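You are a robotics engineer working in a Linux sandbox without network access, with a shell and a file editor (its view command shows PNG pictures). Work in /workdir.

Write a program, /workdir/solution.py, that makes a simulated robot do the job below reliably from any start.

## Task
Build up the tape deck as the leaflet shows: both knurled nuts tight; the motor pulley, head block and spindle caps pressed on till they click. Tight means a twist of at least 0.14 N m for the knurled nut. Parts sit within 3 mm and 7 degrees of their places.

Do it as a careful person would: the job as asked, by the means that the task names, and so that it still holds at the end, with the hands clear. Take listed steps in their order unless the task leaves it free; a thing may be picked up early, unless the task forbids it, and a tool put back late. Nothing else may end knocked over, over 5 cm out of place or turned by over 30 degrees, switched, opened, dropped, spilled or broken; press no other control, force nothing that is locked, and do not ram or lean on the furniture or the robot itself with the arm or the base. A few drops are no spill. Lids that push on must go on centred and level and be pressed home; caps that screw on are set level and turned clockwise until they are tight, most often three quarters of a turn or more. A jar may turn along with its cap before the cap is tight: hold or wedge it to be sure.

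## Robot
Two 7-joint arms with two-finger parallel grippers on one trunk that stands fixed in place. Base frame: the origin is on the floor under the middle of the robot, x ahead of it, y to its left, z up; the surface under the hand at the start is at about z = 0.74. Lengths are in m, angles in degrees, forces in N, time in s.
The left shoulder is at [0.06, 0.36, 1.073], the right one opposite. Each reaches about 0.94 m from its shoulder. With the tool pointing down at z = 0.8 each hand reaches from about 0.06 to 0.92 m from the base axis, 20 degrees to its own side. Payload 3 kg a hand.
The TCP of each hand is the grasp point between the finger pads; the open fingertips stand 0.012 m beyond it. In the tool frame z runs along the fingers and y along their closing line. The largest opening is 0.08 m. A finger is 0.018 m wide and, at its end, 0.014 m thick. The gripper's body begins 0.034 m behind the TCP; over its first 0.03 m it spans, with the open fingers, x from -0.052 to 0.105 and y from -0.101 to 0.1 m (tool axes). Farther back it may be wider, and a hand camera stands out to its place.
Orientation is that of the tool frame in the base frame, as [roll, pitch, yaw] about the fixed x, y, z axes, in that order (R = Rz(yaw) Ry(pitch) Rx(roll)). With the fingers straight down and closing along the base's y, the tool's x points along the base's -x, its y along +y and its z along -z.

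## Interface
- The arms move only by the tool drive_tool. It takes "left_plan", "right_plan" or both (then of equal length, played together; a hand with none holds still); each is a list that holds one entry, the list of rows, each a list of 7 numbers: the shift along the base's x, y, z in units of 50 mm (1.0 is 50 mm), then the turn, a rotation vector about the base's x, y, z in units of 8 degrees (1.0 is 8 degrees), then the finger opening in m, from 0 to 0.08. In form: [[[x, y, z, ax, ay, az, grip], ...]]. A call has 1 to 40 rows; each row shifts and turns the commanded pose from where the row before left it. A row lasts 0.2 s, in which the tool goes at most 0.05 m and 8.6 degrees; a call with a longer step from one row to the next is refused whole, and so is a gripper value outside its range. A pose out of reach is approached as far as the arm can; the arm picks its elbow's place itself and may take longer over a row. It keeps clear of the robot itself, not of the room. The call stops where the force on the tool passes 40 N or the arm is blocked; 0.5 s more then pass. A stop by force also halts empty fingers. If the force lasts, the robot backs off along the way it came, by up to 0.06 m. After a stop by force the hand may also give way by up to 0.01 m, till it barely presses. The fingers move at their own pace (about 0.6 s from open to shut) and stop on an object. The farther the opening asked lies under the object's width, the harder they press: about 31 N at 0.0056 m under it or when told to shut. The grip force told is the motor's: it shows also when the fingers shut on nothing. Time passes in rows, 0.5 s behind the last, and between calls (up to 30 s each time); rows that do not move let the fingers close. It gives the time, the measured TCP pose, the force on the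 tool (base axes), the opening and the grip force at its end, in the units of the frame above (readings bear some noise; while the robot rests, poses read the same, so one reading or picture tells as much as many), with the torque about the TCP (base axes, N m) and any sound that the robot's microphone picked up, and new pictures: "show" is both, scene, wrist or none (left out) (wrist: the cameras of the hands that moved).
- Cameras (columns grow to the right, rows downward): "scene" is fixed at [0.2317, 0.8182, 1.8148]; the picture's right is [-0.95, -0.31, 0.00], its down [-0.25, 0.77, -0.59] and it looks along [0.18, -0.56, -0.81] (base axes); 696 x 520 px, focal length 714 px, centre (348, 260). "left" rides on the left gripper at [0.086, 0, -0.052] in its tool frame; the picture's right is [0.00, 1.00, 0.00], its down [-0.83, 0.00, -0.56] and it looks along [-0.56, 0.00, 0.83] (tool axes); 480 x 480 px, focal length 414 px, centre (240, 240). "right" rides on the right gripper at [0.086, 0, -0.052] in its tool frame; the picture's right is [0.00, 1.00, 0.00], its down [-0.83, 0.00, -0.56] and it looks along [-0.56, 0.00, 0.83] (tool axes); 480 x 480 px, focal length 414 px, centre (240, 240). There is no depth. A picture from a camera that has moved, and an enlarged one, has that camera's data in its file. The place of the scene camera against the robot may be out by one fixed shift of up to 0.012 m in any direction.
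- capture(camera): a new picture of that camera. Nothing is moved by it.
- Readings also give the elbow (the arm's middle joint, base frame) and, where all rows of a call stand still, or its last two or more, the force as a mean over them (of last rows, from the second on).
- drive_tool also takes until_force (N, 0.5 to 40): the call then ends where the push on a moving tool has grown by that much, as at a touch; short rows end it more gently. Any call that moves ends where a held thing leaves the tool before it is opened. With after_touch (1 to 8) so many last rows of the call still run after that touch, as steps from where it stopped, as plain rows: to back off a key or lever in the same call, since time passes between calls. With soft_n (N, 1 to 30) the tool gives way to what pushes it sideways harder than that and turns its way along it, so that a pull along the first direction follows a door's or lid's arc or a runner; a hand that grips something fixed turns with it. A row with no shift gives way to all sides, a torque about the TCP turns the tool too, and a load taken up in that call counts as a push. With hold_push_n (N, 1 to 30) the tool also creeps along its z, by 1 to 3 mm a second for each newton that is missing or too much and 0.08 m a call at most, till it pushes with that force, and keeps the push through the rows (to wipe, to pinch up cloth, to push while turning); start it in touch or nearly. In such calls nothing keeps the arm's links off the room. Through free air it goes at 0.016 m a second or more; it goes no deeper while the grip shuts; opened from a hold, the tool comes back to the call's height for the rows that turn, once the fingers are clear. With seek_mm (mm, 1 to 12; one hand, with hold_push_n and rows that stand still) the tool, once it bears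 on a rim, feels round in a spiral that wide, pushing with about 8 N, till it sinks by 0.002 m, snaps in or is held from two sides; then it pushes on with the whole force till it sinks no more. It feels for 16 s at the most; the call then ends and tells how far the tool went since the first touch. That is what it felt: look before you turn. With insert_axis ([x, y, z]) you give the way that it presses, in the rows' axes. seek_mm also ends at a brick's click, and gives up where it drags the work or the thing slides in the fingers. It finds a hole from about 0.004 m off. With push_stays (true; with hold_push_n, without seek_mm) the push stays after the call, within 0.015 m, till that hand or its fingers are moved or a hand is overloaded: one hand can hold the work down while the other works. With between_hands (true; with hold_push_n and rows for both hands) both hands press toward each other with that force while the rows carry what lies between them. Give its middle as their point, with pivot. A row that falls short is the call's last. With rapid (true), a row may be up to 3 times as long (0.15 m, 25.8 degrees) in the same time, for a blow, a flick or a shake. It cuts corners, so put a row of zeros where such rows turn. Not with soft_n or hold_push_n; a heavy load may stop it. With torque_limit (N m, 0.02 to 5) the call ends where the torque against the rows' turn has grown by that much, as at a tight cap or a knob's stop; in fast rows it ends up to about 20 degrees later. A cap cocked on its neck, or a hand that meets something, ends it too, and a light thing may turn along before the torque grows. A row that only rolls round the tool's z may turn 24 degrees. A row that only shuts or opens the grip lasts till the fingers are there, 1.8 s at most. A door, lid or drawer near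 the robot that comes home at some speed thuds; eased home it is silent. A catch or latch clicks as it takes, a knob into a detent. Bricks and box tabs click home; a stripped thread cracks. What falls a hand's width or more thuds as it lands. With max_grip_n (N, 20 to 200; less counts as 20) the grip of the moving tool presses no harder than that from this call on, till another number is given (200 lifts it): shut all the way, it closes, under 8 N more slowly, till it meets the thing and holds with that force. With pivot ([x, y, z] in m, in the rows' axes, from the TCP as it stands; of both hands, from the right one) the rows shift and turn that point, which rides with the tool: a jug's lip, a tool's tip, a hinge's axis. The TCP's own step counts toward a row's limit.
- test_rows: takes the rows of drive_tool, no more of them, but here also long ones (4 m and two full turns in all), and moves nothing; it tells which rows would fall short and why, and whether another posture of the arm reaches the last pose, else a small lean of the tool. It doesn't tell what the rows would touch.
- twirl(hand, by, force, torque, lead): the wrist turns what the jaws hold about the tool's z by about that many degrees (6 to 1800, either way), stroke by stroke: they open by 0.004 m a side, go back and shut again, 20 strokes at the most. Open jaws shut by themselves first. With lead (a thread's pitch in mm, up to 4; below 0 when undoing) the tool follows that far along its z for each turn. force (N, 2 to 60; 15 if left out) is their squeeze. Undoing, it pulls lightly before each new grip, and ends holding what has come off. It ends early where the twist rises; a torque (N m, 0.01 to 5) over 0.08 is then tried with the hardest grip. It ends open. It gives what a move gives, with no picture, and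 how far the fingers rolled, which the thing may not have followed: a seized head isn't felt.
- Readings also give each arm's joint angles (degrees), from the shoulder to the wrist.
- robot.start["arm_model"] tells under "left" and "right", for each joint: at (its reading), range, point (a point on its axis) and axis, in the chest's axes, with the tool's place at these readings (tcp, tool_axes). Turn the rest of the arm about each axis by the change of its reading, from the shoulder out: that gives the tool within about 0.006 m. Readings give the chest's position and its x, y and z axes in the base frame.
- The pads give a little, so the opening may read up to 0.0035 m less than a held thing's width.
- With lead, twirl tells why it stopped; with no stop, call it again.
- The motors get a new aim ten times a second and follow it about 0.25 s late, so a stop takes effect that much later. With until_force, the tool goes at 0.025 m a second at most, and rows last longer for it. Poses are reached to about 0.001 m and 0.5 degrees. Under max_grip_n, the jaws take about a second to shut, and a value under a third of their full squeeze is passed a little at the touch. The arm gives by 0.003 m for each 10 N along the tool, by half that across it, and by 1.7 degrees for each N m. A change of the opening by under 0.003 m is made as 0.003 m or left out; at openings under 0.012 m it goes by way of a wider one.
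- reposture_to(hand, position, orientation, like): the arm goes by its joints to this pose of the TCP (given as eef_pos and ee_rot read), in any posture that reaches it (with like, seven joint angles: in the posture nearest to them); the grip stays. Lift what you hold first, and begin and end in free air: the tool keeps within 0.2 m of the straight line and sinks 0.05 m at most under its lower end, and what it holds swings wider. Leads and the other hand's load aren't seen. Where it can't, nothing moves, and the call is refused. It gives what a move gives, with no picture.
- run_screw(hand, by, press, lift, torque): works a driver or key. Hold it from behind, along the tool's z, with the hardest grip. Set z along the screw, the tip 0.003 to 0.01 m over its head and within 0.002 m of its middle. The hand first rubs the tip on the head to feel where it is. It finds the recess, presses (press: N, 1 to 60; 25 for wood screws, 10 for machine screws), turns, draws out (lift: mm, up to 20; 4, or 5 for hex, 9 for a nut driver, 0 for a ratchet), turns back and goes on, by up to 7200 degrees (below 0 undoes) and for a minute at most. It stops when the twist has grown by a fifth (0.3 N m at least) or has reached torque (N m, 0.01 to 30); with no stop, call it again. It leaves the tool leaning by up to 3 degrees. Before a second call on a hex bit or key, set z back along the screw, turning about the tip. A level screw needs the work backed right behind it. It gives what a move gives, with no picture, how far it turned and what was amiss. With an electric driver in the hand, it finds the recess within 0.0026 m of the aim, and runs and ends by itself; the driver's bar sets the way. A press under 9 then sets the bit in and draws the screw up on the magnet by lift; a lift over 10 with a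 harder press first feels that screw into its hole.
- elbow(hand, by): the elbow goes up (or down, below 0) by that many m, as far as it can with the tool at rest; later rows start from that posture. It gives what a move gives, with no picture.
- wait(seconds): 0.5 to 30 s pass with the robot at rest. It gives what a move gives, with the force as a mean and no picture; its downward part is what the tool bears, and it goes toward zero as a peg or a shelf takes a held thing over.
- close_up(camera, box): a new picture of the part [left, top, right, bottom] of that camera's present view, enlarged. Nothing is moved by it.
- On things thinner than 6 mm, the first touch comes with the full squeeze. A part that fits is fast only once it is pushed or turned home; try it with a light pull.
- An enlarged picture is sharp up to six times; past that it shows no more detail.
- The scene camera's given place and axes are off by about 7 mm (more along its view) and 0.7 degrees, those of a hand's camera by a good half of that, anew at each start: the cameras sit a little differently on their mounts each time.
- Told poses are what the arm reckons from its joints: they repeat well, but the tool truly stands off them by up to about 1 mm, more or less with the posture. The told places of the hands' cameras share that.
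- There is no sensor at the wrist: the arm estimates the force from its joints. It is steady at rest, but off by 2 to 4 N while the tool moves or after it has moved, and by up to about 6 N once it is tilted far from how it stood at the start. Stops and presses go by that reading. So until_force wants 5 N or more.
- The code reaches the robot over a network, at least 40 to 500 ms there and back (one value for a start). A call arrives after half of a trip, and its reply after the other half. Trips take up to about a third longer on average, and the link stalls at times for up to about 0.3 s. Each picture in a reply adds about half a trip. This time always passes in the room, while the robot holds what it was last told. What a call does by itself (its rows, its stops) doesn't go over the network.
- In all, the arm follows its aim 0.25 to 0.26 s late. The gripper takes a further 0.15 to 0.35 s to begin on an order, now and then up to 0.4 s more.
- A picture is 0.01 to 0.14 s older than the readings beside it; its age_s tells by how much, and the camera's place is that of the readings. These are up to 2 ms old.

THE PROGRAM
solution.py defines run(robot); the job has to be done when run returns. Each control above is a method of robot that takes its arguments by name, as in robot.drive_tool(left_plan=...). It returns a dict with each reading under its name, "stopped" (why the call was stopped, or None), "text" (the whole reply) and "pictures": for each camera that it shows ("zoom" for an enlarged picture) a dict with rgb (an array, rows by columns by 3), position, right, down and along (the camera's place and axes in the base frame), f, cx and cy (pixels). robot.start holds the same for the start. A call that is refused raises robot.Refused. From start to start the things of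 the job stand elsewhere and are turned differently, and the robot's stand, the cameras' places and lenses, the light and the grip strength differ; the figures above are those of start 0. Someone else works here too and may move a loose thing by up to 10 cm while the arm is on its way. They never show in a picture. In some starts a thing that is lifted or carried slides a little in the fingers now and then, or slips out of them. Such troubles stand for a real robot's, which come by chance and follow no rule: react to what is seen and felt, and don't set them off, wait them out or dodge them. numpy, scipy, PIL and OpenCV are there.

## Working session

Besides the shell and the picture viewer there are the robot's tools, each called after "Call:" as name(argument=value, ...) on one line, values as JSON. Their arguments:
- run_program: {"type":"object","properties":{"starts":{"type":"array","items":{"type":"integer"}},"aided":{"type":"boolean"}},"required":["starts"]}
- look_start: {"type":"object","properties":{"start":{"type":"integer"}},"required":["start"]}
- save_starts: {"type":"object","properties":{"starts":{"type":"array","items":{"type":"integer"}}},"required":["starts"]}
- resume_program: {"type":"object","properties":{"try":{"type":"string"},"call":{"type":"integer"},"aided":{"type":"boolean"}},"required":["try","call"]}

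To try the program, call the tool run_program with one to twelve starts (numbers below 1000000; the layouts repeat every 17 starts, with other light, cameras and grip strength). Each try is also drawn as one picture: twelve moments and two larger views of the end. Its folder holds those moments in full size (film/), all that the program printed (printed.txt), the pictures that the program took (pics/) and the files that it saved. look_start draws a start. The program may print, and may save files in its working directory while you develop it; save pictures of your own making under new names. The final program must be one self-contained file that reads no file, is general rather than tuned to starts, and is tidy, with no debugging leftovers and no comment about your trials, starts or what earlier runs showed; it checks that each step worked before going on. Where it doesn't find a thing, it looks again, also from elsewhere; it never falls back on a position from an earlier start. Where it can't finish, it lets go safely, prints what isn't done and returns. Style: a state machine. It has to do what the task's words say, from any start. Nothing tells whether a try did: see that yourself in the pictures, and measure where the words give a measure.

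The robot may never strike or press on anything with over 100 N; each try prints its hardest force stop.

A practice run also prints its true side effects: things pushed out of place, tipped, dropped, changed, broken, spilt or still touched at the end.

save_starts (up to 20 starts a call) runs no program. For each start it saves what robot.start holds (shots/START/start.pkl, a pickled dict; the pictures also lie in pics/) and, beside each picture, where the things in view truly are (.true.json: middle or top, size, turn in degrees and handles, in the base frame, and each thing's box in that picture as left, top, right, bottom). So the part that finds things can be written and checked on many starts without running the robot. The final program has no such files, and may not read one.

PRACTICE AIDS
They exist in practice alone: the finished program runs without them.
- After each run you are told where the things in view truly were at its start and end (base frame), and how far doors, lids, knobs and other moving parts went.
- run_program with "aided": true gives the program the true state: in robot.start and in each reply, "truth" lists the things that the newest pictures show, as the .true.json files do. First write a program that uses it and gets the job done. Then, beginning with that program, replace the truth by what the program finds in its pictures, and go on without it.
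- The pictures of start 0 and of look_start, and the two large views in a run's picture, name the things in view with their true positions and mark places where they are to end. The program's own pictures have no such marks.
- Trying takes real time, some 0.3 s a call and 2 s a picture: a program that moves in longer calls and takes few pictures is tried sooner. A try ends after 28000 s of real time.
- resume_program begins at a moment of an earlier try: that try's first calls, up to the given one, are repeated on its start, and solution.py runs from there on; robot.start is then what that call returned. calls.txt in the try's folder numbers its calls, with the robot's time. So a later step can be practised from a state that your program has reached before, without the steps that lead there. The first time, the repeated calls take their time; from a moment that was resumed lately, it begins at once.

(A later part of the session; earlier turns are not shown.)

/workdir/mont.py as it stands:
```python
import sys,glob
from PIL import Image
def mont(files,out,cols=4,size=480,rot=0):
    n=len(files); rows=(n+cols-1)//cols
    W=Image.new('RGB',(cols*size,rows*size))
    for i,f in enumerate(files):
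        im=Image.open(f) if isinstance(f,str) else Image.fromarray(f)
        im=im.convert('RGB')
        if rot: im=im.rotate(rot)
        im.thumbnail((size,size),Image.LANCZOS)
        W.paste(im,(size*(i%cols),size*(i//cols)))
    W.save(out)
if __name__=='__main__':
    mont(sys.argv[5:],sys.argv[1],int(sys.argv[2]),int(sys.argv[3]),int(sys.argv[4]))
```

```bash
cd /workdir; cat src/g_arm.py dev.py solution.py; cat t3.py
```

```text
# ---------------------------------------------------------------- the arms

DOWN = np.diag([-1.0, 1.0, -1.0])
OPEN = 0.08


class Setback(Exception):
    """A step did not work out as planned."""


class PartLost(Setback):
    """The part is no longer in the fingers."""


def tool_rotation(yaw, lean=0.0):
    """Fingers down, turned by yaw; a positive lean lifts the camera."""
    return turn(yaw * Z) @ turn(lean * Y) @ DOWN


def split_rotation(rotation):
    """A tool rotation as a level rotation vector that tips it, and its yaw before that."""
    tip = turn_between(-Z, rotation[:, 2])
    return turn_vector(tip), yaw_of(tip.T @ rotation @ DOWN)


def leg(start, end, pace, extra_turns=0):
    """Poses, one a row, on the straight way from start to end, easing in and out."""
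    (tip0, yaw0), (tip1, yaw1) = split_rotation(start[:3, :3]), split_rotation(end[:3, :3])
    swing = wrap(yaw1 - yaw0) + 2 * np.pi * extra_turns
    shift = end[:3, 3] - start[:3, 3]
    angle = np.hypot(swing, np.linalg.norm(tip1 - tip0))
    count = max(1, int(np.ceil(max(np.linalg.norm(shift) / pace, angle / (7 * DEG)) - 1e-6)))
    steps = np.ones(count) if count < 3 else np.r_[0.5, np.ones(count - 1), 0.5]
    return [frame(turn(tip0 + s * (tip1 - tip0)) @ tool_rotation(yaw0 + s * swing),
                  start[:3, 3] + s * shift) for s in np.cumsum(steps) / steps.sum()]


class Kinematics:
    """An arm's joints, from the model that the robot gives."""

    def __init__(self, model, chest):
        self.zero = np.radians(model["at"])
        self.low, self.high = np.radians(model["range"]).T
        self.axes, self.points = unit(model["axis"]), np.array(model["point"]) + chest
        self.skews = np.array([np.cross(np.eye(3), axis) for axis in self.axes])
        self.tool = frame(Rotation.from_matrix(np.array(model["tool_axes"]).T).as_matrix(),
                          np.array(model["tcp"]) + chest)
        self.shoulder = self.points[0]

    def forward(self, angles):
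        """The tool's pose, and the axis and a point of every joint."""
        change = (angles - self.zero)[:, None, None]
        turns = np.eye(3) + np.sin(change) * self.skews + (1 - np.cos(change)) * self.skews @ self.skews
        rotation, place = np.eye(3), np.zeros(3)
        axes, points = np.zeros((7, 3)), np.zeros((7, 3))
        for i in range(7):
            axes[i], points[i] = rotation @ self.axes[i], rotation @ self.points[i] + place
            rotation = rotation @ turns[i]
            place = points[i] - rotation @ self.points[i]
        return frame(rotation, place) @ self.tool, axes, points

    def solve(self, goal, angles, rounds=25):
        """Joint angles near the given ones for this pose, well within their ranges, or None."""
        margin = np.array([10, 8, 10, 16, 12, 14, 10]) * DEG
        for attempt in range(rounds):
            pose, axes, points = self.forward(angles)
            miss = np.r_[goal[:3, 3] - pose[:3, 3],
                         0.2 * cv2.Rodrigues(goal[:3, :3] @ pose[:3, :3].T)[0].ravel()]
            if attempt and np.linalg.norm(miss) < 1.5 * MM:
                within = (angles > self.low + margin) & (angles < self.high - margin)
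                return angles if within.all() else None
            jacobian = np.r_[np.cross(axes, pose[:3, 3] - points).T, 0.2 * axes.T]
            inverse = jacobian.T @ np.linalg.inv(jacobian @ jacobian.T + 2e-4 * np.eye(6))
            rest = np.zeros(7)
            rest[2] = -0.2 * angles[2] * (attempt < rounds // 3)
            step = inverse @ (miss - jacobian @ rest) + rest
            angles = angles + step * min(1, 0.5 / max(np.abs(step).max(), 1e-9))
        return None

    def posture(self, goal):
        """Joint angles for this pose with the elbow up, or None."""
        offset, home = goal[:3, 3] - self.shoulder, self.tool[:3, 3] - self.shoulder
        if np.linalg.norm(offset - 0.1 * goal[:3, 2]) > 0.86:
            return None
        swing = wrap(np.arctan2(offset[1], offset[0]) - np.arctan2(home[1], home[0]))
        roll = split_rotation(goal[:3, :3])[1] - split_rotation(self.tool[:3, :3])[1] - swing
        middle = (self.low[6] + self.high[6]) / 2
        angles = self.zero.copy()
        angles[0] += swing * self.axes[0, 2]
        angles[6] = middle + wrap(angles[6] + roll * self.axes[6, 2] - middle)
        return self.solve(goal, angles)

    def follow(self, poses, angles):
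        """Joint angles along these poses, or None where the arm would fall short."""
        trail = []
        for pose in poses:
            angles = self.solve(pose, angles, rounds=9)
            if angles is None:
                return None
            trail.append(angles)
        return trail


class Arm:
    """One arm with its hand camera. aim is the pose that it was last told to hold."""

    def __init__(self, robot, hand):
        self.robot, self.hand, self.reply = robot, hand, robot.start
        self.joints = Kinematics(robot.start["arm_model"][hand], np.array(robot.start["chest position"]))
        self.side = 1 if hand == "left" else -1
        self.mount = Mount()
        self.grip = OPEN
        self.aim = self.measured

    def read(self, name):
        return self.reply[f"{self.hand}_{name}"]

    @property
    def measured(self):
        return frame(Rotation.from_euler("xyz", self.read("ee_rot"), degrees=True).as_matrix(),
                     self.read("eef_pos"))

    @property
    def angles(self):
        return np.radians(self.read("joint angles"))

    @property
    def opening(self):
        return self.read("grip_width")

    def drive(self, poses, **options):
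        """Plays one row for each pose. Tells why the robot stopped early, if it did."""
        for first in range(0, len(poses), 40):
            rows = []
            for pose in poses[first:first + 40]:
                twist = twist_between(self.aim, pose)
                rows.append([*map(float, np.r_[twist[:3] / 0.05, twist[3:] / (8 * DEG)]), float(self.grip)])
                self.aim = pose
            self.reply = self.robot.drive_tool(**{f"{self.hand}_plan": [rows]}, **options)
            if self.reply["stopped"]:
                self.aim = self.measured
                return self.reply["stopped"]
        return None

    def view(self, picture):
        return View(picture, self.mount, self.opening)

    def capture(self):
        return self.view(self.robot.capture(camera=self.hand)["pictures"][self.hand])

    def close_up(self, box):
        return self.robot.close_up(camera=self.hand, box=[int(v) for v in box])["pictures"]["zoom"]

    def capture_fine(self):
        """The whole view at twice the sharpness, put together from four enlarged pictures."""
        whole = self.robot.capture(camera=self.hand)["pictures"][self.hand]
        size = whole["rgb"].shape[0]
        half, rgb = size // 2, np.zeros((2 * size, 2 * size, 3), np.uint8)
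        for left, top in ((0, 0), (half, 0), (0, half), (half, half)):
            tile = self.close_up((left, top, left + half, top + half))["rgb"]
            tile = cv2.resize(tile, (size, size))
            rgb[2 * top:2 * top + size, 2 * left:2 * left + size] = match_tones(
                tile, whole["rgb"][top:top + half, left:left + half])
        return self.view({**whole, "rgb": rgb, **{key: 2 * whole[key] for key in ("f", "cx", "cy")}})


def match_tones(tile, reference):
    """The tile with the exposure of the reference picture."""
    ours, theirs = (cv2.resize(image, (60, 60), interpolation=cv2.INTER_AREA).astype(float)
                    for image in (tile, reference))
    usable = (np.maximum(ours, theirs) < 235) & (ours > 20)
    gain = np.median(theirs[usable] / ours[usable]) if usable.sum() > 50 else 1.0
    return np.clip(tile * gain, 0, 255).astype(np.uint8)


"""dev helpers: loads src/*.py into one namespace"""
import glob,os,pickle,sys,json,time
SRC=sorted(glob.glob('/workdir/src/*.py'))
for _f in SRC: exec(compile(open(_f).read(),_f,'exec'),globals())
from PIL import Image
from mont import mont
np.set_printoptions(precision=2,suppress=True,linewidth=200)
def overlay(view,items,box=None,scale=1,fingers=True,gamma=1.0,blockers=()):
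    im=view.rgb
    if gamma!=1: im=(255*(im/255.)**gamma).astype(np.uint8)
    x0=y0=0
    if box is not None:
        x0,y0,x1,y1=[int(v) for v in box]; x0=max(x0,0); y0=max(y0,0); im=im[y0:y1,x0:x1]
    im=cv2.resize(im,None,fx=scale,fy=scale,interpolation=cv2.INTER_CUBIC)
    for k,(shape,pose) in enumerate(items):
        t=trace(shape,pose,view,blockers,fingers)
        for p,n in zip((t.pixels-(x0,y0)+0.5)*scale-0.5,t.normals):
            d=np.array([n[1],-n[0]])*1.5
            cv2.line(im,tuple(((p-d)*16).astype(int)),tuple(((p+d)*16).astype(int)),[(0,255,0),(255,0,255),(0,255,255)][k%3],1,cv2.LINE_AA,4)
    return im
def crop_overlay(view,items,P,half,size=320,**k):
    uv,d=view.project(np.array(P)); h=half*view.f/d
    im=overlay(view,items,[uv[0]-h,uv[1]-h,uv[0]+h,uv[1]+h],size/(2*h),**k)
    return im[:size,:size]
from scipy.spatial import cKDTree
def fitparams(build,p0,obs,reaches,sig=1.0,fingers=True,fixed=(),free=[.01]*3+[.05]*3,blockers=None,verbose=True):
    """obs: list of [views(list), pose]; each has its own free pose. returns params"""
    names=[k for k in p0 if k not in fixed]; p=dict(p0); n=len(names)
    for reach in reaches:
        S=build(p); Sd=[build({**p,k:p[k]+0.003}) for k in names]
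        H=np.eye(n)/sig**2; g=-np.array([p[k]-p0[k] for k in names])/sig**2; sup=[]
        for o in obs:
            f=refine(S,o[1],o[0],[reach,reach],free,fingers=fingers); o[1]=f.pose; sup.append(f.support)
            A=[];B=[];W=[];R=[]
            for vi,v in enumerate(o[0]):
                T=shifted(o[1],f.shifts[vi])
                t=trace(S,T,v,(),fingers)
                if len(t.points)<4: continue
                off,st=edges_near(v,t,reach)
                blur=np.maximum(np.hypot(0.45*t.scale,0.06*MM),0.3*reach)[:,None]
                m=st*np.exp(-0.5*(off/blur)**2); m/=m.sum(1,keepdims=True)+0.15
                r=(m*off).sum(1)/np.maximum(m.sum(1),1e-9)
                J=np.zeros((len(r),n)); eye=apply(invert(T),v.eye)
                for j,s in enumerate(Sd):
                    q=apply(T,s.outline(eye)[0]); d,i=cKDTree(q).query(t.points)
                    J[:,j]=((q[i]-t.points)*t.across).sum(1)/0.003*(d<0.02*MM)
                Bp=np.zeros((len(r),6+3*len(o[0]))); Bp[:,:3]=t.across; Bp[:,3:6]=np.cross(t.points-T[:3,3],t.across); Bp[:,6+3*vi:9+3*vi]=t.across
                A.append(J);B.append(Bp);W.append(m.sum(1)*t.lengths/(4*MM)/blur[:,0]**2);R.append(r)
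            A,B,W,R=[np.concatenate(x) for x in (A,B,W,R)]
            Hb=B.T@(W[:,None]*B)+np.diag(np.r_[free,[0.5*MM if len(o[0])>1 else 1e-6]*3*len(o[0])]**-2.); K=np.linalg.solve(Hb,B.T@(W[:,None]*A))
            H+=A.T@(W[:,None]*A)-(A.T@(W[:,None]*B))@K; g+=A.T@(W*R)-K.T@(B.T@(W*R))
        d=np.linalg.solve(H,g)
        for k,x in zip(names,d): p[k]+=x
    sd=np.sqrt(np.diag(np.linalg.inv(H)))
    if verbose: print('support',np.round(np.mean(sup),3),' '.join(f'{k}={p[k]:.2f}' + (f'({s:.1f})' if s>0.3 else '') for k,s in zip(names,sd)))
    return p
def load_survey(path):
    d=pickle.load(open(path,'rb')); M={h:Mount() for h in HANDS}; out=[]
    for e in d['views']:
        T=e['told']; v=View(dict(rgb=e['rgb'],f=e['f'],cx=e['middle'][0]+.5,cy=e['middle'][1]+.5,right=T[:3,0],down=T[:3,1],along=T[:3,2],position=T[:3,3]),M[e['hand']],e['opening'])
        v.tag,v.hand,v.e=e['tag'],e['hand'],e; out.append(v)
    return out,d['truth'],M
import sys; sys.path.insert(0,'/workdir')
from dev import *
def run(robot):
    A={h:Arm(robot,h) for h in HANDS}; D=[]; truth={}
    def note(r):
        for t in r.get('truth',[]): truth[(t['name'],tuple(t['centre']))]=t
    note(robot.start)
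    def go(a,goal):
        for k in (0,1,-1):
            L=leg(a.aim,goal,0.045,k); tr=a.joints.follow(L,a.angles)
            if tr: break
        else: print('NO PATH',a.hand,goal[:3,3]); return False
        s=a.drive(L)
        if s: print(s)
        a.pred=tr[-1]
        return True
    def snap(a,tag):
        v=a.capture_fine(); note(robot.capture(camera=a.hand)) if tag=='survey' else 0
        D.append(dict(tag=tag,hand=a.hand,rgb=v.rgb,told=v.told,f=v.f,middle=v.middle,opening=v.opening,aim=a.aim,measured=a.measured,q=a.angles,pred=a.pred))
    def cam(p,yaw,lean):
        R=tool_rotation(yaw,lean); return frame(R,np.array(p)-R@CAMERA[:3,3])
    park=lambda a:go(a,frame(DOWN,(0.32,a.side*0.52,1.12)))
    for a in A.values(): go(a,shifted(a.aim,(-0.05,0,1.1-a.aim[2,3])))
    park(A['left'])
    deck=[t for t in truth.values() if t['name']=='tape deck'][0]; C=np.array(deck['centre'])
    for h,ys in (('right',(-0.33,-0.10)),('left',(0.38,0.14))):
        a=A[h]
        for x,y,lean in ((0.40,ys[0],34.2),(0.56,ys[0],17),(0.56,ys[1],17),(0.40,ys[1],34.2)):
            if go(a,cam((x,y,1.17),0,lean*DEG)): snap(a,'survey')
        off=C-a.joints.shoulder; az=np.arctan2(off[1],off[0])
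        for yaw,lean in ((-65,0),(0,-12),(65,0)):
            R=tool_rotation(az+yaw*DEG,lean*DEG)
            if go(a,cam(C-0.36*R@CAMERA[:3,2],az+yaw*DEG,lean*DEG)): snap(a,'calib')
        go(a,frame(DOWN,a.aim[:3,3]*[1,1,0]+[-0.03,0,1.1]))
        park(a)
    pickle.dump(dict(views=D,truth=list(truth.values())),open('survey.pkl','wb'))
from dev import *
D=pickle.load(open('runs/004_start16/deck.pkl','rb'))
m=Mount(); V=[View(d['cam'],m,0.08) for d in D]
T0=frame(turn(Z*-91*DEG),(0.466,-0.032,0.74))
F=[refine(DECK,T0,[v],np.array([10,8,5,3,2,1,1,.5])*MM,[.01]*3+[.03]*3) for v in V]
print([f.support for f in F])
M=[invert(v.pose)@f.pose for v,f in zip(V,F)]
def res(x):
    E=frame(turn(x[3:6]),x[:3]); T=nudged(T0,np.r_[x[6:9],0,0,x[9]])
    return np.concatenate([twist_between(T,v.told@E@m_)*[1e3,1e3,1e3,200,200,200] for v,m_ in zip(V,M)])
r=least_squares(res,np.zeros(10),x_scale=1e-3); print(r.x*1e3); print(r.fun.reshape(-1,6))
m.error=frame(turn(r.x[3:6]),r.x[:3])
p0=dict(xf=8.8,xb=-8.8,zb=-5.6,y1=8.2,y2=13.2,rho=3.5,zt=12)
def build(p):
    globals().update({'_'+k:v for k,v in p.items()})
    S=Shape(0.7)
    for s in (-1,1):
        y=lambda a:s*(40+a)
        S.line((_xf,y(_y1),_zb+.5),(_xf,y(_y1),8),X,X)
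        S.line((_xf,y(_y2),_zb+.5),(_xf,y(_y2),8),X,X)
        S.line((_xf,y(1),_zb),(_xf,y(7.5),_zb),X,-Z)
        S.line((_xb,y(0.5),_zb),(_xb,y(5),_zb),-X,-Z)
        S.line((_xf-_rho,y(1),_zt-_rho),(_xf-_rho,y(12),_zt-_rho),X,Z,_rho)
    return S
S=build(p0)
v=V[1]
f=refine(S,v.tool,[v],np.array([1.5,1,.5,.3])*MM,[.003]*3+[1e-5]*3,fingers=False); print(f.support,(invert(v.tool)@f.pose)[:3,3]*1e3)
a=overlay(v,[(S,v.tool),(S,f.pose)],[0,1040,300,1440],2,False,0.5); b=overlay(v,[(S,v.tool),(S,f.pose)],[1140,1040,1440,1440],2,False,0.5)
Image.fromarray(np.hstack([a,b])).save('v/a.png')
```

Call:
run_program(starts=[20,21,22,23,24,25,26], aided=true)

```text
start 20: the program ran to its end; ended at 65 s after 99 calls; force stops 0; side effects: none; picture: runs/011_start20/film.png
truly, at the start (base frame, m): tape deck middle [0.632, -0.015, 0.785], turned -24.0 degrees; brass flywheel middle [0.51, -0.247, 0.773], turned 39.0 degrees; idler wheel middle [0.539, -0.317, 0.76], turned -92.0 degrees; reel table middle [0.6, -0.198, 0.763], turned -92.0 degrees; guide roller middle [0.705, -0.17, 0.747], turned 89.0 degrees; reel table middle [0.717, -0.236, 0.763], turned -92.0 degrees; guide roller middle [0.765, -0.29, 0.759], turned -83.0 degrees; head plate middle [0.632, 0.261, 0.775], turned -4.0 degrees; pinch roller middle [0.727, 0.205, 0.759], turned -151.0 degrees; motor pulley middle [0.699, -0.292, 0.758], turned 163.0 degrees; spindle cap middle [0.72, -0.426, 0.747], turned 119.0 degrees; spindle cap middle [0.62, -0.335, 0.758], turned -137.0 degrees; head block middle [0.521, 0.125, 0.751], turned -155.0 degrees; knurled nut middle [0.488, 0.26, 0.757], turned 58.0 degrees; knurled nut middle [0.666, 0.155, 0.757], turned -44.0 degrees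; wheel board middle [0.65, -0.276, 0.748], turned -92.0 degrees
truly, at the end (base frame, m): tape deck middle [0.632, -0.015, 0.785], turned -24.0 degrees; brass flywheel middle [0.51, -0.247, 0.773], turned 39.0 degrees; idler wheel middle [0.539, -0.317, 0.76], turned -92.0 degrees; reel table middle [0.6, -0.198, 0.763], turned -92.0 degrees; guide roller middle [0.705, -0.17, 0.747], turned 89.0 degrees; reel table middle [0.717, -0.236, 0.763], turned -92.0 degrees; guide roller middle [0.765, -0.29, 0.759], turned -83.0 degrees; head plate middle [0.632, 0.261, 0.775], turned -4.0 degrees; pinch roller middle [0.727, 0.205, 0.759], turned -151.0 degrees; motor pulley middle [0.699, -0.292, 0.758], turned 163.0 degrees; spindle cap middle [0.72, -0.426, 0.747], turned 119.0 degrees; spindle cap middle [0.62, -0.335, 0.758], turned -137.0 degrees; head block middle [0.521, 0.125, 0.751], turned -155.0 degrees; knurled nut middle [0.488, 0.26, 0.757], turned 58.0 degrees; knurled nut middle [0.666, 0.155, 0.757], turned -44.0 degrees

start 21: the program ran to its end; ended at 60 s after 93 calls; force stops 0; side effects: none; picture: runs/011_start21/film.png
truly, at the start (base frame, m): tape deck middle [0.515, 0.087, 0.785], turned 25.0 degrees; brass flywheel middle [0.376, -0.096, 0.771], turned -128.0 degrees; idler wheel middle [0.393, -0.212, 0.76], turned -117.0 degrees; reel table middle [0.509, -0.15, 0.763], turned -170.0 degrees; guide roller middle [0.571, -0.196, 0.759], turned 47.0 degrees; reel table middle [0.605, -0.128, 0.763], turned -90.0 degrees; guide roller middle [0.558, -0.266, 0.747], turned 14.0 degrees; head plate middle [0.525, 0.375, 0.775], turned -1.0 degrees; pinch roller middle [0.661, 0.335, 0.759], turned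 -79.0 degrees; motor pulley middle [0.493, -0.206, 0.758], turned 162.0 degrees; spindle cap middle [0.661, -0.285, 0.749], turned -179.0 degrees; spindle cap middle [0.638, -0.18, 0.758], turned 122.0 degrees; head block middle [0.384, 0.333, 0.76], turned -21.0 degrees; knurled nut middle [0.596, 0.296, 0.757], turned 13.0 degrees; knurled nut middle [0.666, 0.221, 0.747], turned 28.0 degrees; wheel board middle [0.54, -0.17, 0.748], turned -90.0 degrees
truly, at the end (base frame, m): tape deck middle [0.515, 0.087, 0.785], turned 25.0 degrees; brass flywheel middle [0.376, -0.096, 0.771], turned -128.0 degrees; idler wheel middle [0.393, -0.212, 0.76], turned -117.0 degrees; reel table middle [0.509, -0.15, 0.763], turned -170.0 degrees; guide roller middle [0.571, -0.196, 0.759], turned 47.0 degrees; reel table middle [0.605, -0.128, 0.763], turned -90.0 degrees; guide roller middle [0.558, -0.266, 0.747], turned 14.0 degrees; head plate middle [0.525, 0.375, 0.775], turned -1.0 degrees; pinch roller middle [0.661, 0.335, 0.759], turned -79.0 degrees; motor pulley middle [0.493, -0.206, 0.758], turned 162.0 degrees; spindle cap middle [0.661, -0.285, 0.749], turned -179.0 degrees; spindle cap middle [0.638, -0.18, 0.758], turned 122.0 degrees; head block middle [0.384, 0.333, 0.76], turned -21.0 degrees; knurled nut middle [0.596, 0.296, 0.757], turned 13.0 degrees; knurled nut middle [0.666, 0.221, 0.747], turned 28.0 degrees
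NO PATH left [0.37 0.17 1.  ]

start 22: the program ran to its end; ended at 100 s after 99 calls; force stops 0; side effects: none; picture: runs/011_start22/film.png
truly, at the start (base frame, m): tape deck middle [0.575, 0.081, 0.785], turned 153.0 degrees; brass flywheel middle [0.438, -0.115, 0.773], turned 4.0 degrees; idler wheel middle [0.441, -0.176, 0.76], turned -95.0 degrees; reel table middle [0.526, -0.129, 0.763], turned -108.0 degrees; guide roller middle [0.548, -0.198, 0.759], turned -76.0 degrees; reel table middle [0.564, -0.251, 0.763], turned -85.0 degrees; guide roller middle [0.728, -0.103, 0.759], turned 3.0 degrees; head plate middle [0.565, 0.381, 0.775], turned 0.0 degrees; pinch roller middle [0.579, 0.328, 0.759], turned 155.0 degrees; motor pulley middle [0.685, -0.181, 0.758], turned 76.0 degrees; spindle cap middle [0.616, -0.181, 0.758], turned 131.0 degrees; spindle cap middle [0.579, -0.197, 0.758], turned 77.0 degrees; head block middle [0.708, 0.371, 0.76], turned 177.0 degrees; knurled nut middle [0.495, 0.264, 0.757], turned 119.0 degrees; knurled nut middle [0.691, 0.291, 0.757], turned -67.0 degrees; wheel board middle [0.59, -0.17, 0.748], turned -90.0 degrees
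truly, at the end (base frame, m): tape deck middle [0.575, 0.081, 0.785], turned 153.0 degrees; brass flywheel middle [0.438, -0.115, 0.773], turned 4.0 degrees; idler wheel middle [0.441, -0.176, 0.76], turned -95.0 degrees; reel table middle [0.526, -0.129, 0.763], turned -108.0 degrees; guide roller middle [0.548, -0.198, 0.759], turned -76.0 degrees; reel table middle [0.564, -0.251, 0.763], turned -85.0 degrees; guide roller middle [0.728, -0.103, 0.759], turned 3.0 degrees; head plate middle [0.565, 0.381, 0.775], turned 0.0 degrees; pinch roller middle [0.579, 0.328, 0.759], turned 155.0 degrees; motor pulley middle [0.685, -0.181, 0.758], turned 76.0 degrees; spindle cap middle [0.616, -0.181, 0.758], turned 131.0 degrees; spindle cap middle [0.579, -0.197, 0.758], turned 77.0 degrees; head block middle [0.708, 0.371, 0.76], turned 177.0 degrees; knurled nut middle [0.495, 0.264, 0.757], turned 119.0 degrees; knurled nut middle [0.691, 0.291, 0.757], turned -67.0 degrees

start 23: the program ran to its end; ended at 106 s after 93 calls; force stops 0; side effects: none; picture: runs/011_start23/film.png
truly, at the start (base frame, m): tape deck middle [0.511, 0.041, 0.785], turned -97.0 degrees; brass flywheel middle [0.41, -0.148, 0.773], turned -179.0 degrees; idler wheel middle [0.474, -0.262, 0.76], turned 22.0 degrees; reel table middle [0.384, -0.299, 0.763], turned 111.0 degrees; guide roller middle [0.628, -0.197, 0.759], turned 35.0 degrees; reel table middle [0.564, -0.152, 0.763], turned -117.0 degrees; guide roller middle [0.473, -0.203, 0.759], turned -172.0 degrees; head plate middle [0.476, 0.327, 0.775], turned 0.0 degrees; pinch roller middle [0.564, 0.23, 0.759], turned -122.0 degrees; motor pulley middle [0.508, -0.315, 0.748], turned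 -91.0 degrees; spindle cap middle [0.626, -0.145, 0.758], turned 98.0 degrees; spindle cap middle [0.608, -0.294, 0.758], turned 12.0 degrees; head block middle [0.616, 0.262, 0.76], turned -64.0 degrees; knurled nut middle [0.486, 0.223, 0.757], turned 21.0 degrees; knurled nut middle [0.433, 0.222, 0.757], turned -155.0 degrees; tape deck leaflet middle [0.81, 0.065, 0.873], turned -102.0 degrees
truly, at the end (base frame, m): tape deck middle [0.511, 0.041, 0.785], turned -97.0 degrees; brass flywheel middle [0.41, -0.148, 0.773], turned -179.0 degrees; idler wheel middle [0.474, -0.262, 0.76], turned 22.0 degrees; reel table middle [0.384, -0.299, 0.763], turned 111.0 degrees; guide roller middle [0.628, -0.197, 0.759], turned 35.0 degrees; reel table middle [0.564, -0.152, 0.763], turned -117.0 degrees; guide roller middle [0.473, -0.203, 0.759], turned -172.0 degrees; head plate middle [0.476, 0.327, 0.775], turned 0.0 degrees; pinch roller middle [0.564, 0.23, 0.759], turned -122.0 degrees; motor pulley middle [0.508, -0.315, 0.748], turned -91.0 degrees; spindle cap middle [0.626, -0.145, 0.758], turned 98.0 degrees; spindle cap middle [0.608, -0.294, 0.758], turned 12.0 degrees; head block middle [0.616, 0.262, 0.76], turned -64.0 degrees; knurled nut middle [0.486, 0.223, 0.757], turned 21.0 degrees; knurled nut middle [0.433, 0.222, 0.757], turned -155.0 degrees; putty tin middle [0.57, -0.475, 0.757], turned -100.0 degrees
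NO PATH left [0.38 0.14 1.  ]

start 24: the program ran to its end; ended at 69 s after 93 calls; force stops 0; side effects: none; picture: runs/011_start24/film.png
truly, at the start (base frame, m): tape deck middle [0.557, 0.088, 0.785], turned -92.0 degrees; brass flywheel middle [0.422, -0.075, 0.771], turned -89.0 degrees; idler wheel middle [0.388, -0.244, 0.76], turned -67.0 degrees; reel table middle [0.491, -0.123, 0.763], turned -180.0 degrees; guide roller middle [0.604, -0.235, 0.759], turned -139.0 degrees; reel table middle [0.605, -0.128, 0.763], turned -90.0 degrees; guide roller middle [0.656, -0.09, 0.759], turned 33.0 degrees; head plate middle [0.54, 0.365, 0.775], turned 0.0 degrees; pinch roller middle [0.65, 0.313, 0.759], turned 170.0 degrees; motor pulley middle [0.559, -0.141, 0.758], turned -113.0 degrees; spindle cap middle [0.681, -0.208, 0.758], turned 124.0 degrees; spindle cap middle [0.632, -0.179, 0.758], turned 154.0 degrees; head block middle [0.386, 0.358, 0.76], turned 135.0 degrees; knurled nut middle [0.625, 0.273, 0.757], turned -117.0 degrees; knurled nut middle [0.663, 0.246, 0.757], turned -123.0 degrees; deck parts board middle [0.54, 0.33, 0.751], turned -90.0 degrees
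truly, at the end (base frame, m): tape deck middle [0.557, 0.088, 0.785], turned -92.0 degrees; brass flywheel middle [0.422, -0.075, 0.771], turned -89.0 degrees; idler wheel middle [0.388, -0.244, 0.76], turned -67.0 degrees; reel table middle [0.491, -0.123, 0.763], turned -180.0 degrees; guide roller middle [0.604, -0.235, 0.759], turned -139.0 degrees; reel table middle [0.605, -0.128, 0.763], turned -90.0 degrees; guide roller middle [0.656, -0.09, 0.759], turned 33.0 degrees; head plate middle [0.54, 0.365, 0.775], turned 0.0 degrees; pinch roller middle [0.65, 0.313, 0.759], turned 170.0 degrees; motor pulley middle [0.559, -0.141, 0.758], turned -113.0 degrees; spindle cap middle [0.681, -0.208, 0.758], turned 124.0 degrees; spindle cap middle [0.632, -0.179, 0.758], turned 154.0 degrees; head block middle [0.386, 0.358, 0.76], turned 135.0 degrees; knurled nut middle [0.625, 0.273, 0.757], turned -117.0 degrees; knurled nut middle [0.663, 0.246, 0.757], turned -123.0 degrees
NO PATH left [0.41 0.17 1.  ]

start 25: the program ran to its end; ended at 89 s after 99 calls; force stops 0; side effects: none; picture: runs/011_start25/film.png
truly, at the start (base frame, m): tape deck middle [0.592, 0.103, 0.785], turned -172.0 degrees; brass flywheel middle [0.646, -0.119, 0.773], turned 42.0 degrees; idler wheel middle [0.429, -0.193, 0.758], turned 51.0 degrees; reel table middle [0.563, -0.056, 0.763], turned 83.0 degrees; guide roller middle [0.739, -0.167, 0.759], turned -159.0 degrees; reel table middle [0.623, -0.202, 0.763], turned -68.0 degrees; guide roller middle [0.726, -0.041, 0.759], turned -31.0 degrees; head plate middle [0.589, 0.406, 0.775], turned -6.0 degrees; pinch roller middle [0.546, 0.298, 0.759], turned -163.0 degrees; motor pulley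 middle [0.492, -0.213, 0.752], turned -94.0 degrees; spindle cap middle [0.445, -0.132, 0.758], turned 135.0 degrees; spindle cap middle [0.571, -0.127, 0.758], turned -169.0 degrees; head block middle [0.561, 0.352, 0.76], turned -24.0 degrees; knurled nut middle [0.445, 0.348, 0.757], turned -153.0 degrees; knurled nut middle [0.466, 0.432, 0.757], turned -126.0 degrees; wheel board middle [0.59, -0.12, 0.748], turned -90.0 degrees
truly, at the end (base frame, m): tape deck middle [0.592, 0.103, 0.785], turned -172.0 degrees; brass flywheel middle [0.646, -0.119, 0.773], turned 42.0 degrees; idler wheel middle [0.429, -0.193, 0.758], turned 51.0 degrees; reel table middle [0.563, -0.056, 0.763], turned 83.0 degrees; guide roller middle [0.739, -0.167, 0.759], turned -159.0 degrees; reel table middle [0.623, -0.202, 0.763], turned -68.0 degrees; guide roller middle [0.726, -0.041, 0.759], turned -31.0 degrees; head plate middle [0.589, 0.406, 0.775], turned -6.0 degrees; pinch roller middle [0.546, 0.298, 0.759], turned -163.0 degrees; motor pulley middle [0.492, -0.213, 0.752], turned -94.0 degrees; spindle cap middle [0.445, -0.132, 0.758], turned 135.0 degrees; spindle cap middle [0.571, -0.127, 0.758], turned -169.0 degrees; head block middle [0.561, 0.352, 0.76], turned -24.0 degrees; knurled nut middle [0.445, 0.348, 0.757], turned -153.0 degrees; knurled nut middle [0.466, 0.432, 0.757], turned -126.0 degrees

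start 26: the program ran to its end; ended at 57 s after 99 calls; force stops 0; side effects: none; picture: runs/011_start26/film.png
truly, at the start (base frame, m): tape deck middle [0.61, 0.18, 0.785], turned -90.0 degrees; brass flywheel middle [0.437, -0.046, 0.773], turned -143.0 degrees; idler wheel middle [0.45, -0.146, 0.76], turned -68.0 degrees; reel table middle [0.572, -0.153, 0.763], turned -175.0 degrees; guide roller middle [0.732, -0.081, 0.759], turned -63.0 degrees; reel table middle [0.685, 0.006, 0.763], turned -115.0 degrees; guide roller middle [0.605, -0.082, 0.759], turned -137.0 degrees; head plate middle [0.59, 0.465, 0.775], turned 0.0 degrees; pinch roller middle [0.65, 0.534, 0.75], turned 4.0 degrees; motor pulley middle [0.511, -0.06, 0.758], turned 139.0 degrees; spindle cap middle [0.793, -0.145, 0.747], turned -71.0 degrees; spindle cap middle [0.508, -0.124, 0.758], turned 32.0 degrees; head block middle [0.52, 0.323, 0.751], turned 3.0 degrees; knurled nut middle [0.439, 0.381, 0.757], turned -87.0 degrees; knurled nut middle [0.525, 0.416, 0.757], turned 126.0 degrees; wheel board middle [0.59, -0.07, 0.748], turned -90.0 degrees
truly, at the end (base frame, m): tape deck middle [0.61, 0.18, 0.785], turned -90.0 degrees; brass flywheel middle [0.437, -0.046, 0.773], turned -143.0 degrees; idler wheel middle [0.45, -0.146, 0.76], turned -68.0 degrees; reel table middle [0.572, -0.153, 0.763], turned -175.0 degrees; guide roller middle [0.732, -0.081, 0.759], turned -63.0 degrees; reel table middle [0.685, 0.006, 0.763], turned -115.0 degrees; guide roller middle [0.605, -0.082, 0.759], turned -137.0 degrees; head plate middle [0.59, 0.465, 0.775], turned 0.0 degrees; pinch roller middle [0.65, 0.534, 0.75], turned 4.0 degrees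; motor pulley middle [0.511, -0.06, 0.758], turned 139.0 degrees; spindle cap middle [0.793, -0.145, 0.747], turned -71.0 degrees; spindle cap middle [0.508, -0.124, 0.758], turned 32.0 degrees; head block middle [0.52, 0.323, 0.751], turned 3.0 degrees; knurled nut middle [0.439, 0.381, 0.757], turned -87.0 degrees; knurled nut middle [0.525, 0.416, 0.757], turned 126.0 degrees
```

Call:
run_program(starts=[27,28,29,30,31,32,33], aided=true)

```text
start 27: the program ran to its end; ended at 65 s after 86 calls; force stops 0; side effects: none; picture: runs/012_start27/film.png
truly, at the start (base frame, m): tape deck middle [0.45, -0.013, 0.785], turned 35.0 degrees; brass flywheel middle [0.324, -0.211, 0.773], turned -119.0 degrees; idler wheel middle [0.278, -0.296, 0.757], turned -173.0 degrees; reel table middle [0.42, -0.228, 0.763], turned -90.0 degrees; guide roller middle [0.381, -0.292, 0.759], turned -148.0 degrees; reel table middle [0.396, -0.361, 0.762], turned -53.0 degrees; guide roller middle [0.515, -0.243, 0.759], turned -179.0 degrees; head plate middle [0.44, 0.265, 0.775], turned 0.0 degrees; pinch roller middle [0.385, 0.207, 0.759], turned -10.0 degrees; motor pulley middle [0.559, -0.158, 0.748], turned 128.0 degrees; spindle cap middle [0.303, -0.398, 0.747], turned 80.0 degrees; spindle cap middle [0.608, -0.35, 0.747], turned 82.0 degrees; head block middle [0.575, 0.23, 0.76], turned 64.0 degrees; knurled nut middle [0.435, 0.202, 0.757], turned -134.0 degrees; knurled nut middle [0.389, 0.167, 0.757], turned -169.0 degrees; deck parts board middle [0.44, 0.23, 0.751], turned -90.0 degrees
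truly, at the end (base frame, m): tape deck middle [0.45, -0.013, 0.785], turned 35.0 degrees; brass flywheel middle [0.324, -0.211, 0.773], turned -119.0 degrees; idler wheel middle [0.278, -0.296, 0.757], turned -173.0 degrees; reel table middle [0.42, -0.228, 0.763], turned -90.0 degrees; guide roller middle [0.381, -0.292, 0.759], turned -148.0 degrees; reel table middle [0.396, -0.361, 0.762], turned -53.0 degrees; guide roller middle [0.515, -0.243, 0.759], turned -179.0 degrees; head plate middle [0.44, 0.265, 0.775], turned 0.0 degrees; pinch roller middle [0.385, 0.207, 0.759], turned -10.0 degrees; motor pulley middle [0.559, -0.158, 0.748], turned 128.0 degrees; spindle cap middle [0.303, -0.398, 0.747], turned 80.0 degrees; spindle cap middle [0.608, -0.35, 0.747], turned 82.0 degrees; head block middle [0.575, 0.23, 0.76], turned 64.0 degrees; knurled nut middle [0.435, 0.202, 0.757], turned -134.0 degrees; knurled nut middle [0.389, 0.167, 0.757], turned -169.0 degrees; putty tin middle [0.52, -0.525, 0.757], turned -100.0 degrees
NO PATH right [ 0.33 -0.12  1.  ]
NO PATH left [0.33 0.1  1.  ]
NO PATH left [0.32 0.52 1.12]

start 28: the program ran to its end; ended at 68 s after 99 calls; force stops 0; side effects: none; picture: runs/012_start28/film.png
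truly, at the start (base frame, m): tape deck middle [0.56, -0.02, 0.785], turned -90.0 degrees; brass flywheel middle [0.376, -0.225, 0.771], turned -80.0 degrees; idler wheel middle [0.432, -0.297, 0.76], turned -146.0 degrees; reel table middle [0.656, -0.348, 0.763], turned 117.0 degrees; guide roller middle [0.613, -0.354, 0.759], turned -131.0 degrees; reel table middle [0.637, -0.206, 0.763], turned -23.0 degrees; guide roller middle [0.583, -0.298, 0.759], turned -107.0 degrees; head plate middle [0.544, 0.266, 0.775], turned -2.0 degrees; pinch roller middle [0.619, 0.206, 0.759], turned -52.0 degrees; motor pulley middle [0.694, -0.283, 0.758], turned -100.0 degrees; spindle cap middle [0.456, -0.242, 0.758], turned 135.0 degrees; spindle cap middle [0.557, -0.33, 0.758], turned -86.0 degrees; head block middle [0.364, 0.204, 0.751], turned -72.0 degrees; knurled nut middle [0.398, 0.276, 0.757], turned -58.0 degrees; knurled nut middle [0.548, 0.197, 0.757], turned 136.0 degrees; wheel board middle [0.544, -0.286, 0.748], turned -86.0 degrees
truly, at the end (base frame, m): tape deck middle [0.56, -0.02, 0.785], turned -90.0 degrees; brass flywheel middle [0.376, -0.225, 0.771], turned -80.0 degrees; idler wheel middle [0.432, -0.297, 0.76], turned -146.0 degrees; reel table middle [0.656, -0.348, 0.763], turned 117.0 degrees; guide roller middle [0.613, -0.354, 0.759], turned -131.0 degrees; reel table middle [0.637, -0.206, 0.763], turned -23.0 degrees; guide roller middle [0.583, -0.298, 0.759], turned -107.0 degrees; head plate middle [0.544, 0.266, 0.775], turned -2.0 degrees; pinch roller middle [0.619, 0.206, 0.759], turned -52.0 degrees; motor pulley middle [0.694, -0.283, 0.758], turned -100.0 degrees; spindle cap middle [0.456, -0.242, 0.758], turned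 135.0 degrees; spindle cap middle [0.557, -0.33, 0.758], turned -86.0 degrees; head block middle [0.364, 0.204, 0.751], turned -72.0 degrees; knurled nut middle [0.398, 0.276, 0.757], turned -58.0 degrees; knurled nut middle [0.548, 0.197, 0.757], turned 136.0 degrees

start 29: the program ran to its end; ended at 100 s after 99 calls; force stops 0; side effects: none; picture: runs/012_start29/film.png
truly, at the start (base frame, m): tape deck middle [0.642, 0.14, 0.785], turned -12.0 degrees; brass flywheel middle [0.479, -0.035, 0.771], turned -130.0 degrees; idler wheel middle [0.785, -0.202, 0.757], turned 31.0 degrees; reel table middle [0.647, -0.074, 0.763], turned 147.0 degrees; guide roller middle [0.523, -0.096, 0.759], turned 110.0 degrees; reel table middle [0.724, -0.068, 0.763], turned 4.0 degrees; guide roller middle [0.682, -0.165, 0.759], turned -92.0 degrees; head plate middle [0.64, 0.415, 0.775], turned 0.0 degrees; pinch roller middle [0.765, 0.322, 0.759], turned 2.0 degrees; motor pulley middle [0.556, -0.186, 0.758], turned 160.0 degrees; spindle cap middle [0.641, -0.243, 0.747], turned -83.0 degrees; spindle cap middle [0.591, -0.237, 0.747], turned -175.0 degrees; head block middle [0.516, 0.286, 0.757], turned 89.0 degrees; knurled nut middle [0.612, 0.298, 0.757], turned -167.0 degrees; knurled nut middle [0.708, 0.493, 0.749], turned -3.0 degrees; putty tin middle [0.72, -0.375, 0.757], turned -100.0 degrees
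truly, at the end (base frame, m): tape deck middle [0.642, 0.14, 0.785], turned -12.0 degrees; brass flywheel middle [0.479, -0.035, 0.771], turned -130.0 degrees; idler wheel middle [0.785, -0.202, 0.757], turned 31.0 degrees; reel table middle [0.647, -0.074, 0.763], turned 147.0 degrees; guide roller middle [0.523, -0.096, 0.759], turned 110.0 degrees; reel table middle [0.724, -0.068, 0.763], turned 4.0 degrees; guide roller middle [0.682, -0.165, 0.759], turned -92.0 degrees; head plate middle [0.64, 0.415, 0.775], turned 0.0 degrees; pinch roller middle [0.765, 0.322, 0.759], turned 2.0 degrees; motor pulley middle [0.556, -0.186, 0.758], turned 160.0 degrees; spindle cap middle [0.641, -0.243, 0.747], turned -83.0 degrees; spindle cap middle [0.591, -0.237, 0.747], turned -175.0 degrees; head block middle [0.516, 0.286, 0.757], turned 89.0 degrees; knurled nut middle [0.612, 0.298, 0.757], turned -167.0 degrees; knurled nut middle [0.708, 0.493, 0.749], turned -3.0 degrees

start 30: the program ran to its end; ended at 83 s after 99 calls; force stops 0; side effects: none; picture: runs/012_start30/film.png
truly, at the start (base frame, m): tape deck middle [0.661, 0.187, 0.785], turned -90.0 degrees; brass flywheel middle [0.581, -0.013, 0.773], turned -67.0 degrees; idler wheel middle [0.665, -0.04, 0.76], turned -5.0 degrees; reel table middle [0.492, -0.096, 0.763], turned -60.0 degrees; guide roller middle [0.635, -0.088, 0.759], turned 176.0 degrees; reel table middle [0.729, 0.008, 0.763], turned 131.0 degrees; guide roller middle [0.62, -0.156, 0.747], turned 95.0 degrees; head plate middle [0.618, 0.465, 0.775], turned 5.0 degrees; pinch roller middle [0.757, 0.373, 0.759], turned -73.0 degrees; motor pulley middle [0.568, -0.076, 0.758], turned -118.0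 degrees; spindle cap middle [0.768, -0.112, 0.758], turned 110.0 degrees; spindle cap middle [0.77, -0.056, 0.758], turned 151.0 degrees; head block middle [0.642, 0.377, 0.76], turned -89.0 degrees; knurled nut middle [0.745, 0.415, 0.757], turned -49.0 degrees; knurled nut middle [0.573, 0.342, 0.757], turned -62.0 degrees; putty tin middle [0.72, -0.325, 0.757], turned -100.0 degrees
truly, at the end (base frame, m): tape deck middle [0.661, 0.187, 0.785], turned -90.0 degrees; brass flywheel middle [0.581, -0.013, 0.773], turned -67.0 degrees; idler wheel middle [0.665, -0.04, 0.76], turned -5.0 degrees; reel table middle [0.492, -0.096, 0.763], turned -60.0 degrees; guide roller middle [0.635, -0.088, 0.759], turned 176.0 degrees; reel table middle [0.729, 0.008, 0.763], turned 131.0 degrees; guide roller middle [0.62, -0.156, 0.747], turned 95.0 degrees; head plate middle [0.618, 0.465, 0.775], turned 5.0 degrees; pinch roller middle [0.757, 0.373, 0.759], turned -73.0 degrees; motor pulley middle [0.568, -0.076, 0.758], turned -118.0 degrees; spindle cap middle [0.768, -0.112, 0.758], turned 110.0 degrees; spindle cap middle [0.77, -0.056, 0.758], turned 151.0 degrees; head block middle [0.642, 0.377, 0.76], turned -89.0 degrees; knurled nut middle [0.745, 0.415, 0.757], turned -49.0 degrees; knurled nut middle [0.573, 0.342, 0.757], turned -62.0 degrees

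start 31: the program ran to its end; ended at 95 s after 93 calls; force stops 0; side effects: none; picture: runs/012_start31/film.png
truly, at the start (base frame, m): tape deck middle [0.522, 0.081, 0.785], turned -92.0 degrees; brass flywheel middle [0.335, -0.188, 0.773], turned -109.0 degrees; idler wheel middle [0.419, -0.261, 0.758], turned 169.0 degrees; reel table middle [0.493, -0.095, 0.763], turned -111.0 degrees; guide roller middle [0.522, -0.148, 0.759], turned -70.0 degrees; reel table middle [0.385, -0.09, 0.763], turned -11.0 degrees; guide roller middle [0.637, -0.227, 0.759], turned 106.0 degrees; head plate middle [0.481, 0.362, 0.775], turned -2.0 degrees; pinch roller middle [0.603, 0.263, 0.759], turned 113.0 degrees; motor pulley middle [0.625, -0.089, 0.758], turned 169.0 degrees; spindle cap middle [0.525, -0.198, 0.758], turned -84.0 degrees; spindle cap middle [0.623, -0.156, 0.758], turned -77.0 degrees; head block middle [0.452, 0.273, 0.76], turned -173.0 degrees; knurled nut middle [0.396, 0.289, 0.757], turned 152.0 degrees; knurled nut middle [0.351, 0.25, 0.757], turned -154.0 degrees; deck parts board middle [0.48, 0.327, 0.751], turned -92.0 degrees
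truly, at the end (base frame, m): tape deck middle [0.522, 0.081, 0.785], turned -92.0 degrees; brass flywheel middle [0.335, -0.188, 0.773], turned -109.0 degrees; idler wheel middle [0.419, -0.261, 0.758], turned 169.0 degrees; reel table middle [0.493, -0.095, 0.763], turned -111.0 degrees; guide roller middle [0.522, -0.148, 0.759], turned -70.0 degrees; reel table middle [0.385, -0.09, 0.763], turned -11.0 degrees; guide roller middle [0.637, -0.227, 0.759], turned 106.0 degrees; head plate middle [0.481, 0.362, 0.775], turned -2.0 degrees; pinch roller middle [0.603, 0.263, 0.759], turned 113.0 degrees; motor pulley middle [0.625, -0.089, 0.758], turned 169.0 degrees; spindle cap middle [0.525, -0.198, 0.758], turned -84.0 degrees; spindle cap middle [0.623, -0.156, 0.758], turned -77.0 degrees; head block middle [0.452, 0.273, 0.76], turned -173.0 degrees; knurled nut middle [0.396, 0.289, 0.757], turned 152.0 degrees; knurled nut middle [0.351, 0.25, 0.757], turned -154.0 degrees
NO PATH left [0.38 0.17 1.  ]

start 32: the program ran to its end; ended at 98 s after 99 calls; force stops 0; side effects: none; picture: runs/012_start32/film.png
truly, at the start (base frame, m): tape deck middle [0.589, 0.05, 0.785], turned 9.0 degrees; brass flywheel middle [0.493, -0.141, 0.773], turned 28.0 degrees; idler wheel middle [0.485, -0.212, 0.76], turned -75.0 degrees; reel table middle [0.573, -0.182, 0.763], turned -89.0 degrees; guide roller middle [0.728, -0.139, 0.759], turned 111.0 degrees; reel table middle [0.645, -0.155, 0.763], turned 88.0 degrees; guide roller middle [0.459, -0.308, 0.759], turned 14.0 degrees; head plate middle [0.597, 0.312, 0.775], turned 2.0 degrees; pinch roller middle [0.709, 0.177, 0.75], turned -2.0 degrees; motor pulley middle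 [0.628, -0.275, 0.758], turned -106.0 degrees; spindle cap middle [0.549, -0.269, 0.758], turned -89.0 degrees; spindle cap middle [0.546, -0.306, 0.758], turned -66.0 degrees; head block middle [0.632, 0.194, 0.76], turned -112.0 degrees; knurled nut middle [0.579, 0.193, 0.757], turned -63.0 degrees; knurled nut middle [0.466, 0.253, 0.757], turned -161.0 degrees; putty tin middle [0.67, -0.475, 0.757], turned -100.0 degrees
truly, at the end (base frame, m): tape deck middle [0.589, 0.05, 0.785], turned 9.0 degrees; brass flywheel middle [0.493, -0.141, 0.773], turned 28.0 degrees; idler wheel middle [0.485, -0.212, 0.76], turned -75.0 degrees; reel table middle [0.573, -0.182, 0.763], turned -89.0 degrees; guide roller middle [0.728, -0.139, 0.759], turned 111.0 degrees; reel table middle [0.645, -0.155, 0.763], turned 88.0 degrees; guide roller middle [0.459, -0.308, 0.759], turned 14.0 degrees; head plate middle [0.597, 0.312, 0.775], turned 2.0 degrees; pinch roller middle [0.709, 0.177, 0.75], turned -2.0 degrees; motor pulley middle [0.628, -0.275, 0.758], turned -106.0 degrees; spindle cap middle [0.549, -0.269, 0.758], turned -89.0 degrees; spindle cap middle [0.546, -0.306, 0.758], turned -66.0 degrees; head block middle [0.632, 0.194, 0.76], turned -112.0 degrees; knurled nut middle [0.579, 0.193, 0.757], turned -63.0 degrees; knurled nut middle [0.466, 0.253, 0.757], turned -161.0 degrees

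start 33: the program ran to its end; ended at 56 s after 87 calls; force stops 0; side effects: none; picture: runs/012_start33/film.png
truly, at the start (base frame, m): tape deck middle [0.466, -0.032, 0.785], turned -91.0 degrees; brass flywheel middle [0.3, -0.228, 0.773], turned -120.0 degrees; idler wheel middle [0.323, -0.362, 0.758], turned -154.0 degrees; reel table middle [0.463, -0.258, 0.763], turned 175.0 degrees; guide roller middle [0.559, -0.293, 0.759], turned 98.0 degrees; reel table middle [0.4, -0.361, 0.761], turned -177.0 degrees; guide roller middle [0.261, -0.301, 0.747], turned -99.0 degrees; head plate middle [0.43, 0.266, 0.775], turned 5.0 degrees; pinch roller middle [0.291, 0.218, 0.759], turned -79.0 degrees; motor pulley middle [0.56, -0.226, 0.758], turned 101.0 degrees; spindle cap middle [0.465, -0.348, 0.758], turned 19.0 degrees; spindle cap middle [0.637, -0.312, 0.747], turned -87.0 degrees; head block middle [0.47, 0.141, 0.758], turned -52.0 degrees; knurled nut middle [0.349, 0.204, 0.757], turned 125.0 degrees; knurled nut middle [0.56, 0.262, 0.757], turned -39.0 degrees; wheel board middle [0.44, -0.27, 0.748], turned -90.0 degrees
truly, at the end (base frame, m): tape deck middle [0.466, -0.032, 0.785], turned -91.0 degrees; brass flywheel middle [0.3, -0.228, 0.773], turned -120.0 degrees; idler wheel middle [0.323, -0.362, 0.758], turned -154.0 degrees; reel table middle [0.463, -0.258, 0.763], turned 175.0 degrees; guide roller middle [0.559, -0.293, 0.759], turned 98.0 degrees; reel table middle [0.4, -0.361, 0.761], turned -177.0 degrees; guide roller middle [0.261, -0.301, 0.747], turned -99.0 degrees; head plate middle [0.43, 0.266, 0.775], turned 5.0 degrees; pinch roller middle [0.291, 0.218, 0.759], turned -79.0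 degrees; motor pulley middle [0.56, -0.226, 0.758], turned 101.0 degrees; spindle cap middle [0.465, -0.348, 0.758], turned 19.0 degrees; spindle cap middle [0.637, -0.312, 0.747], turned -87.0 degrees; head block middle [0.47, 0.141, 0.758], turned -52.0 degrees; knurled nut middle [0.349, 0.204, 0.757], turned 125.0 degrees; knurled nut middle [0.56, 0.262, 0.757], turned -39.0 degrees; putty tin middle [0.52, -0.525, 0.757], turned -100.0 degrees
NO PATH right [ 0.34 -0.14  1.  ]
NO PATH left [0.35 0.08 1.  ]
```

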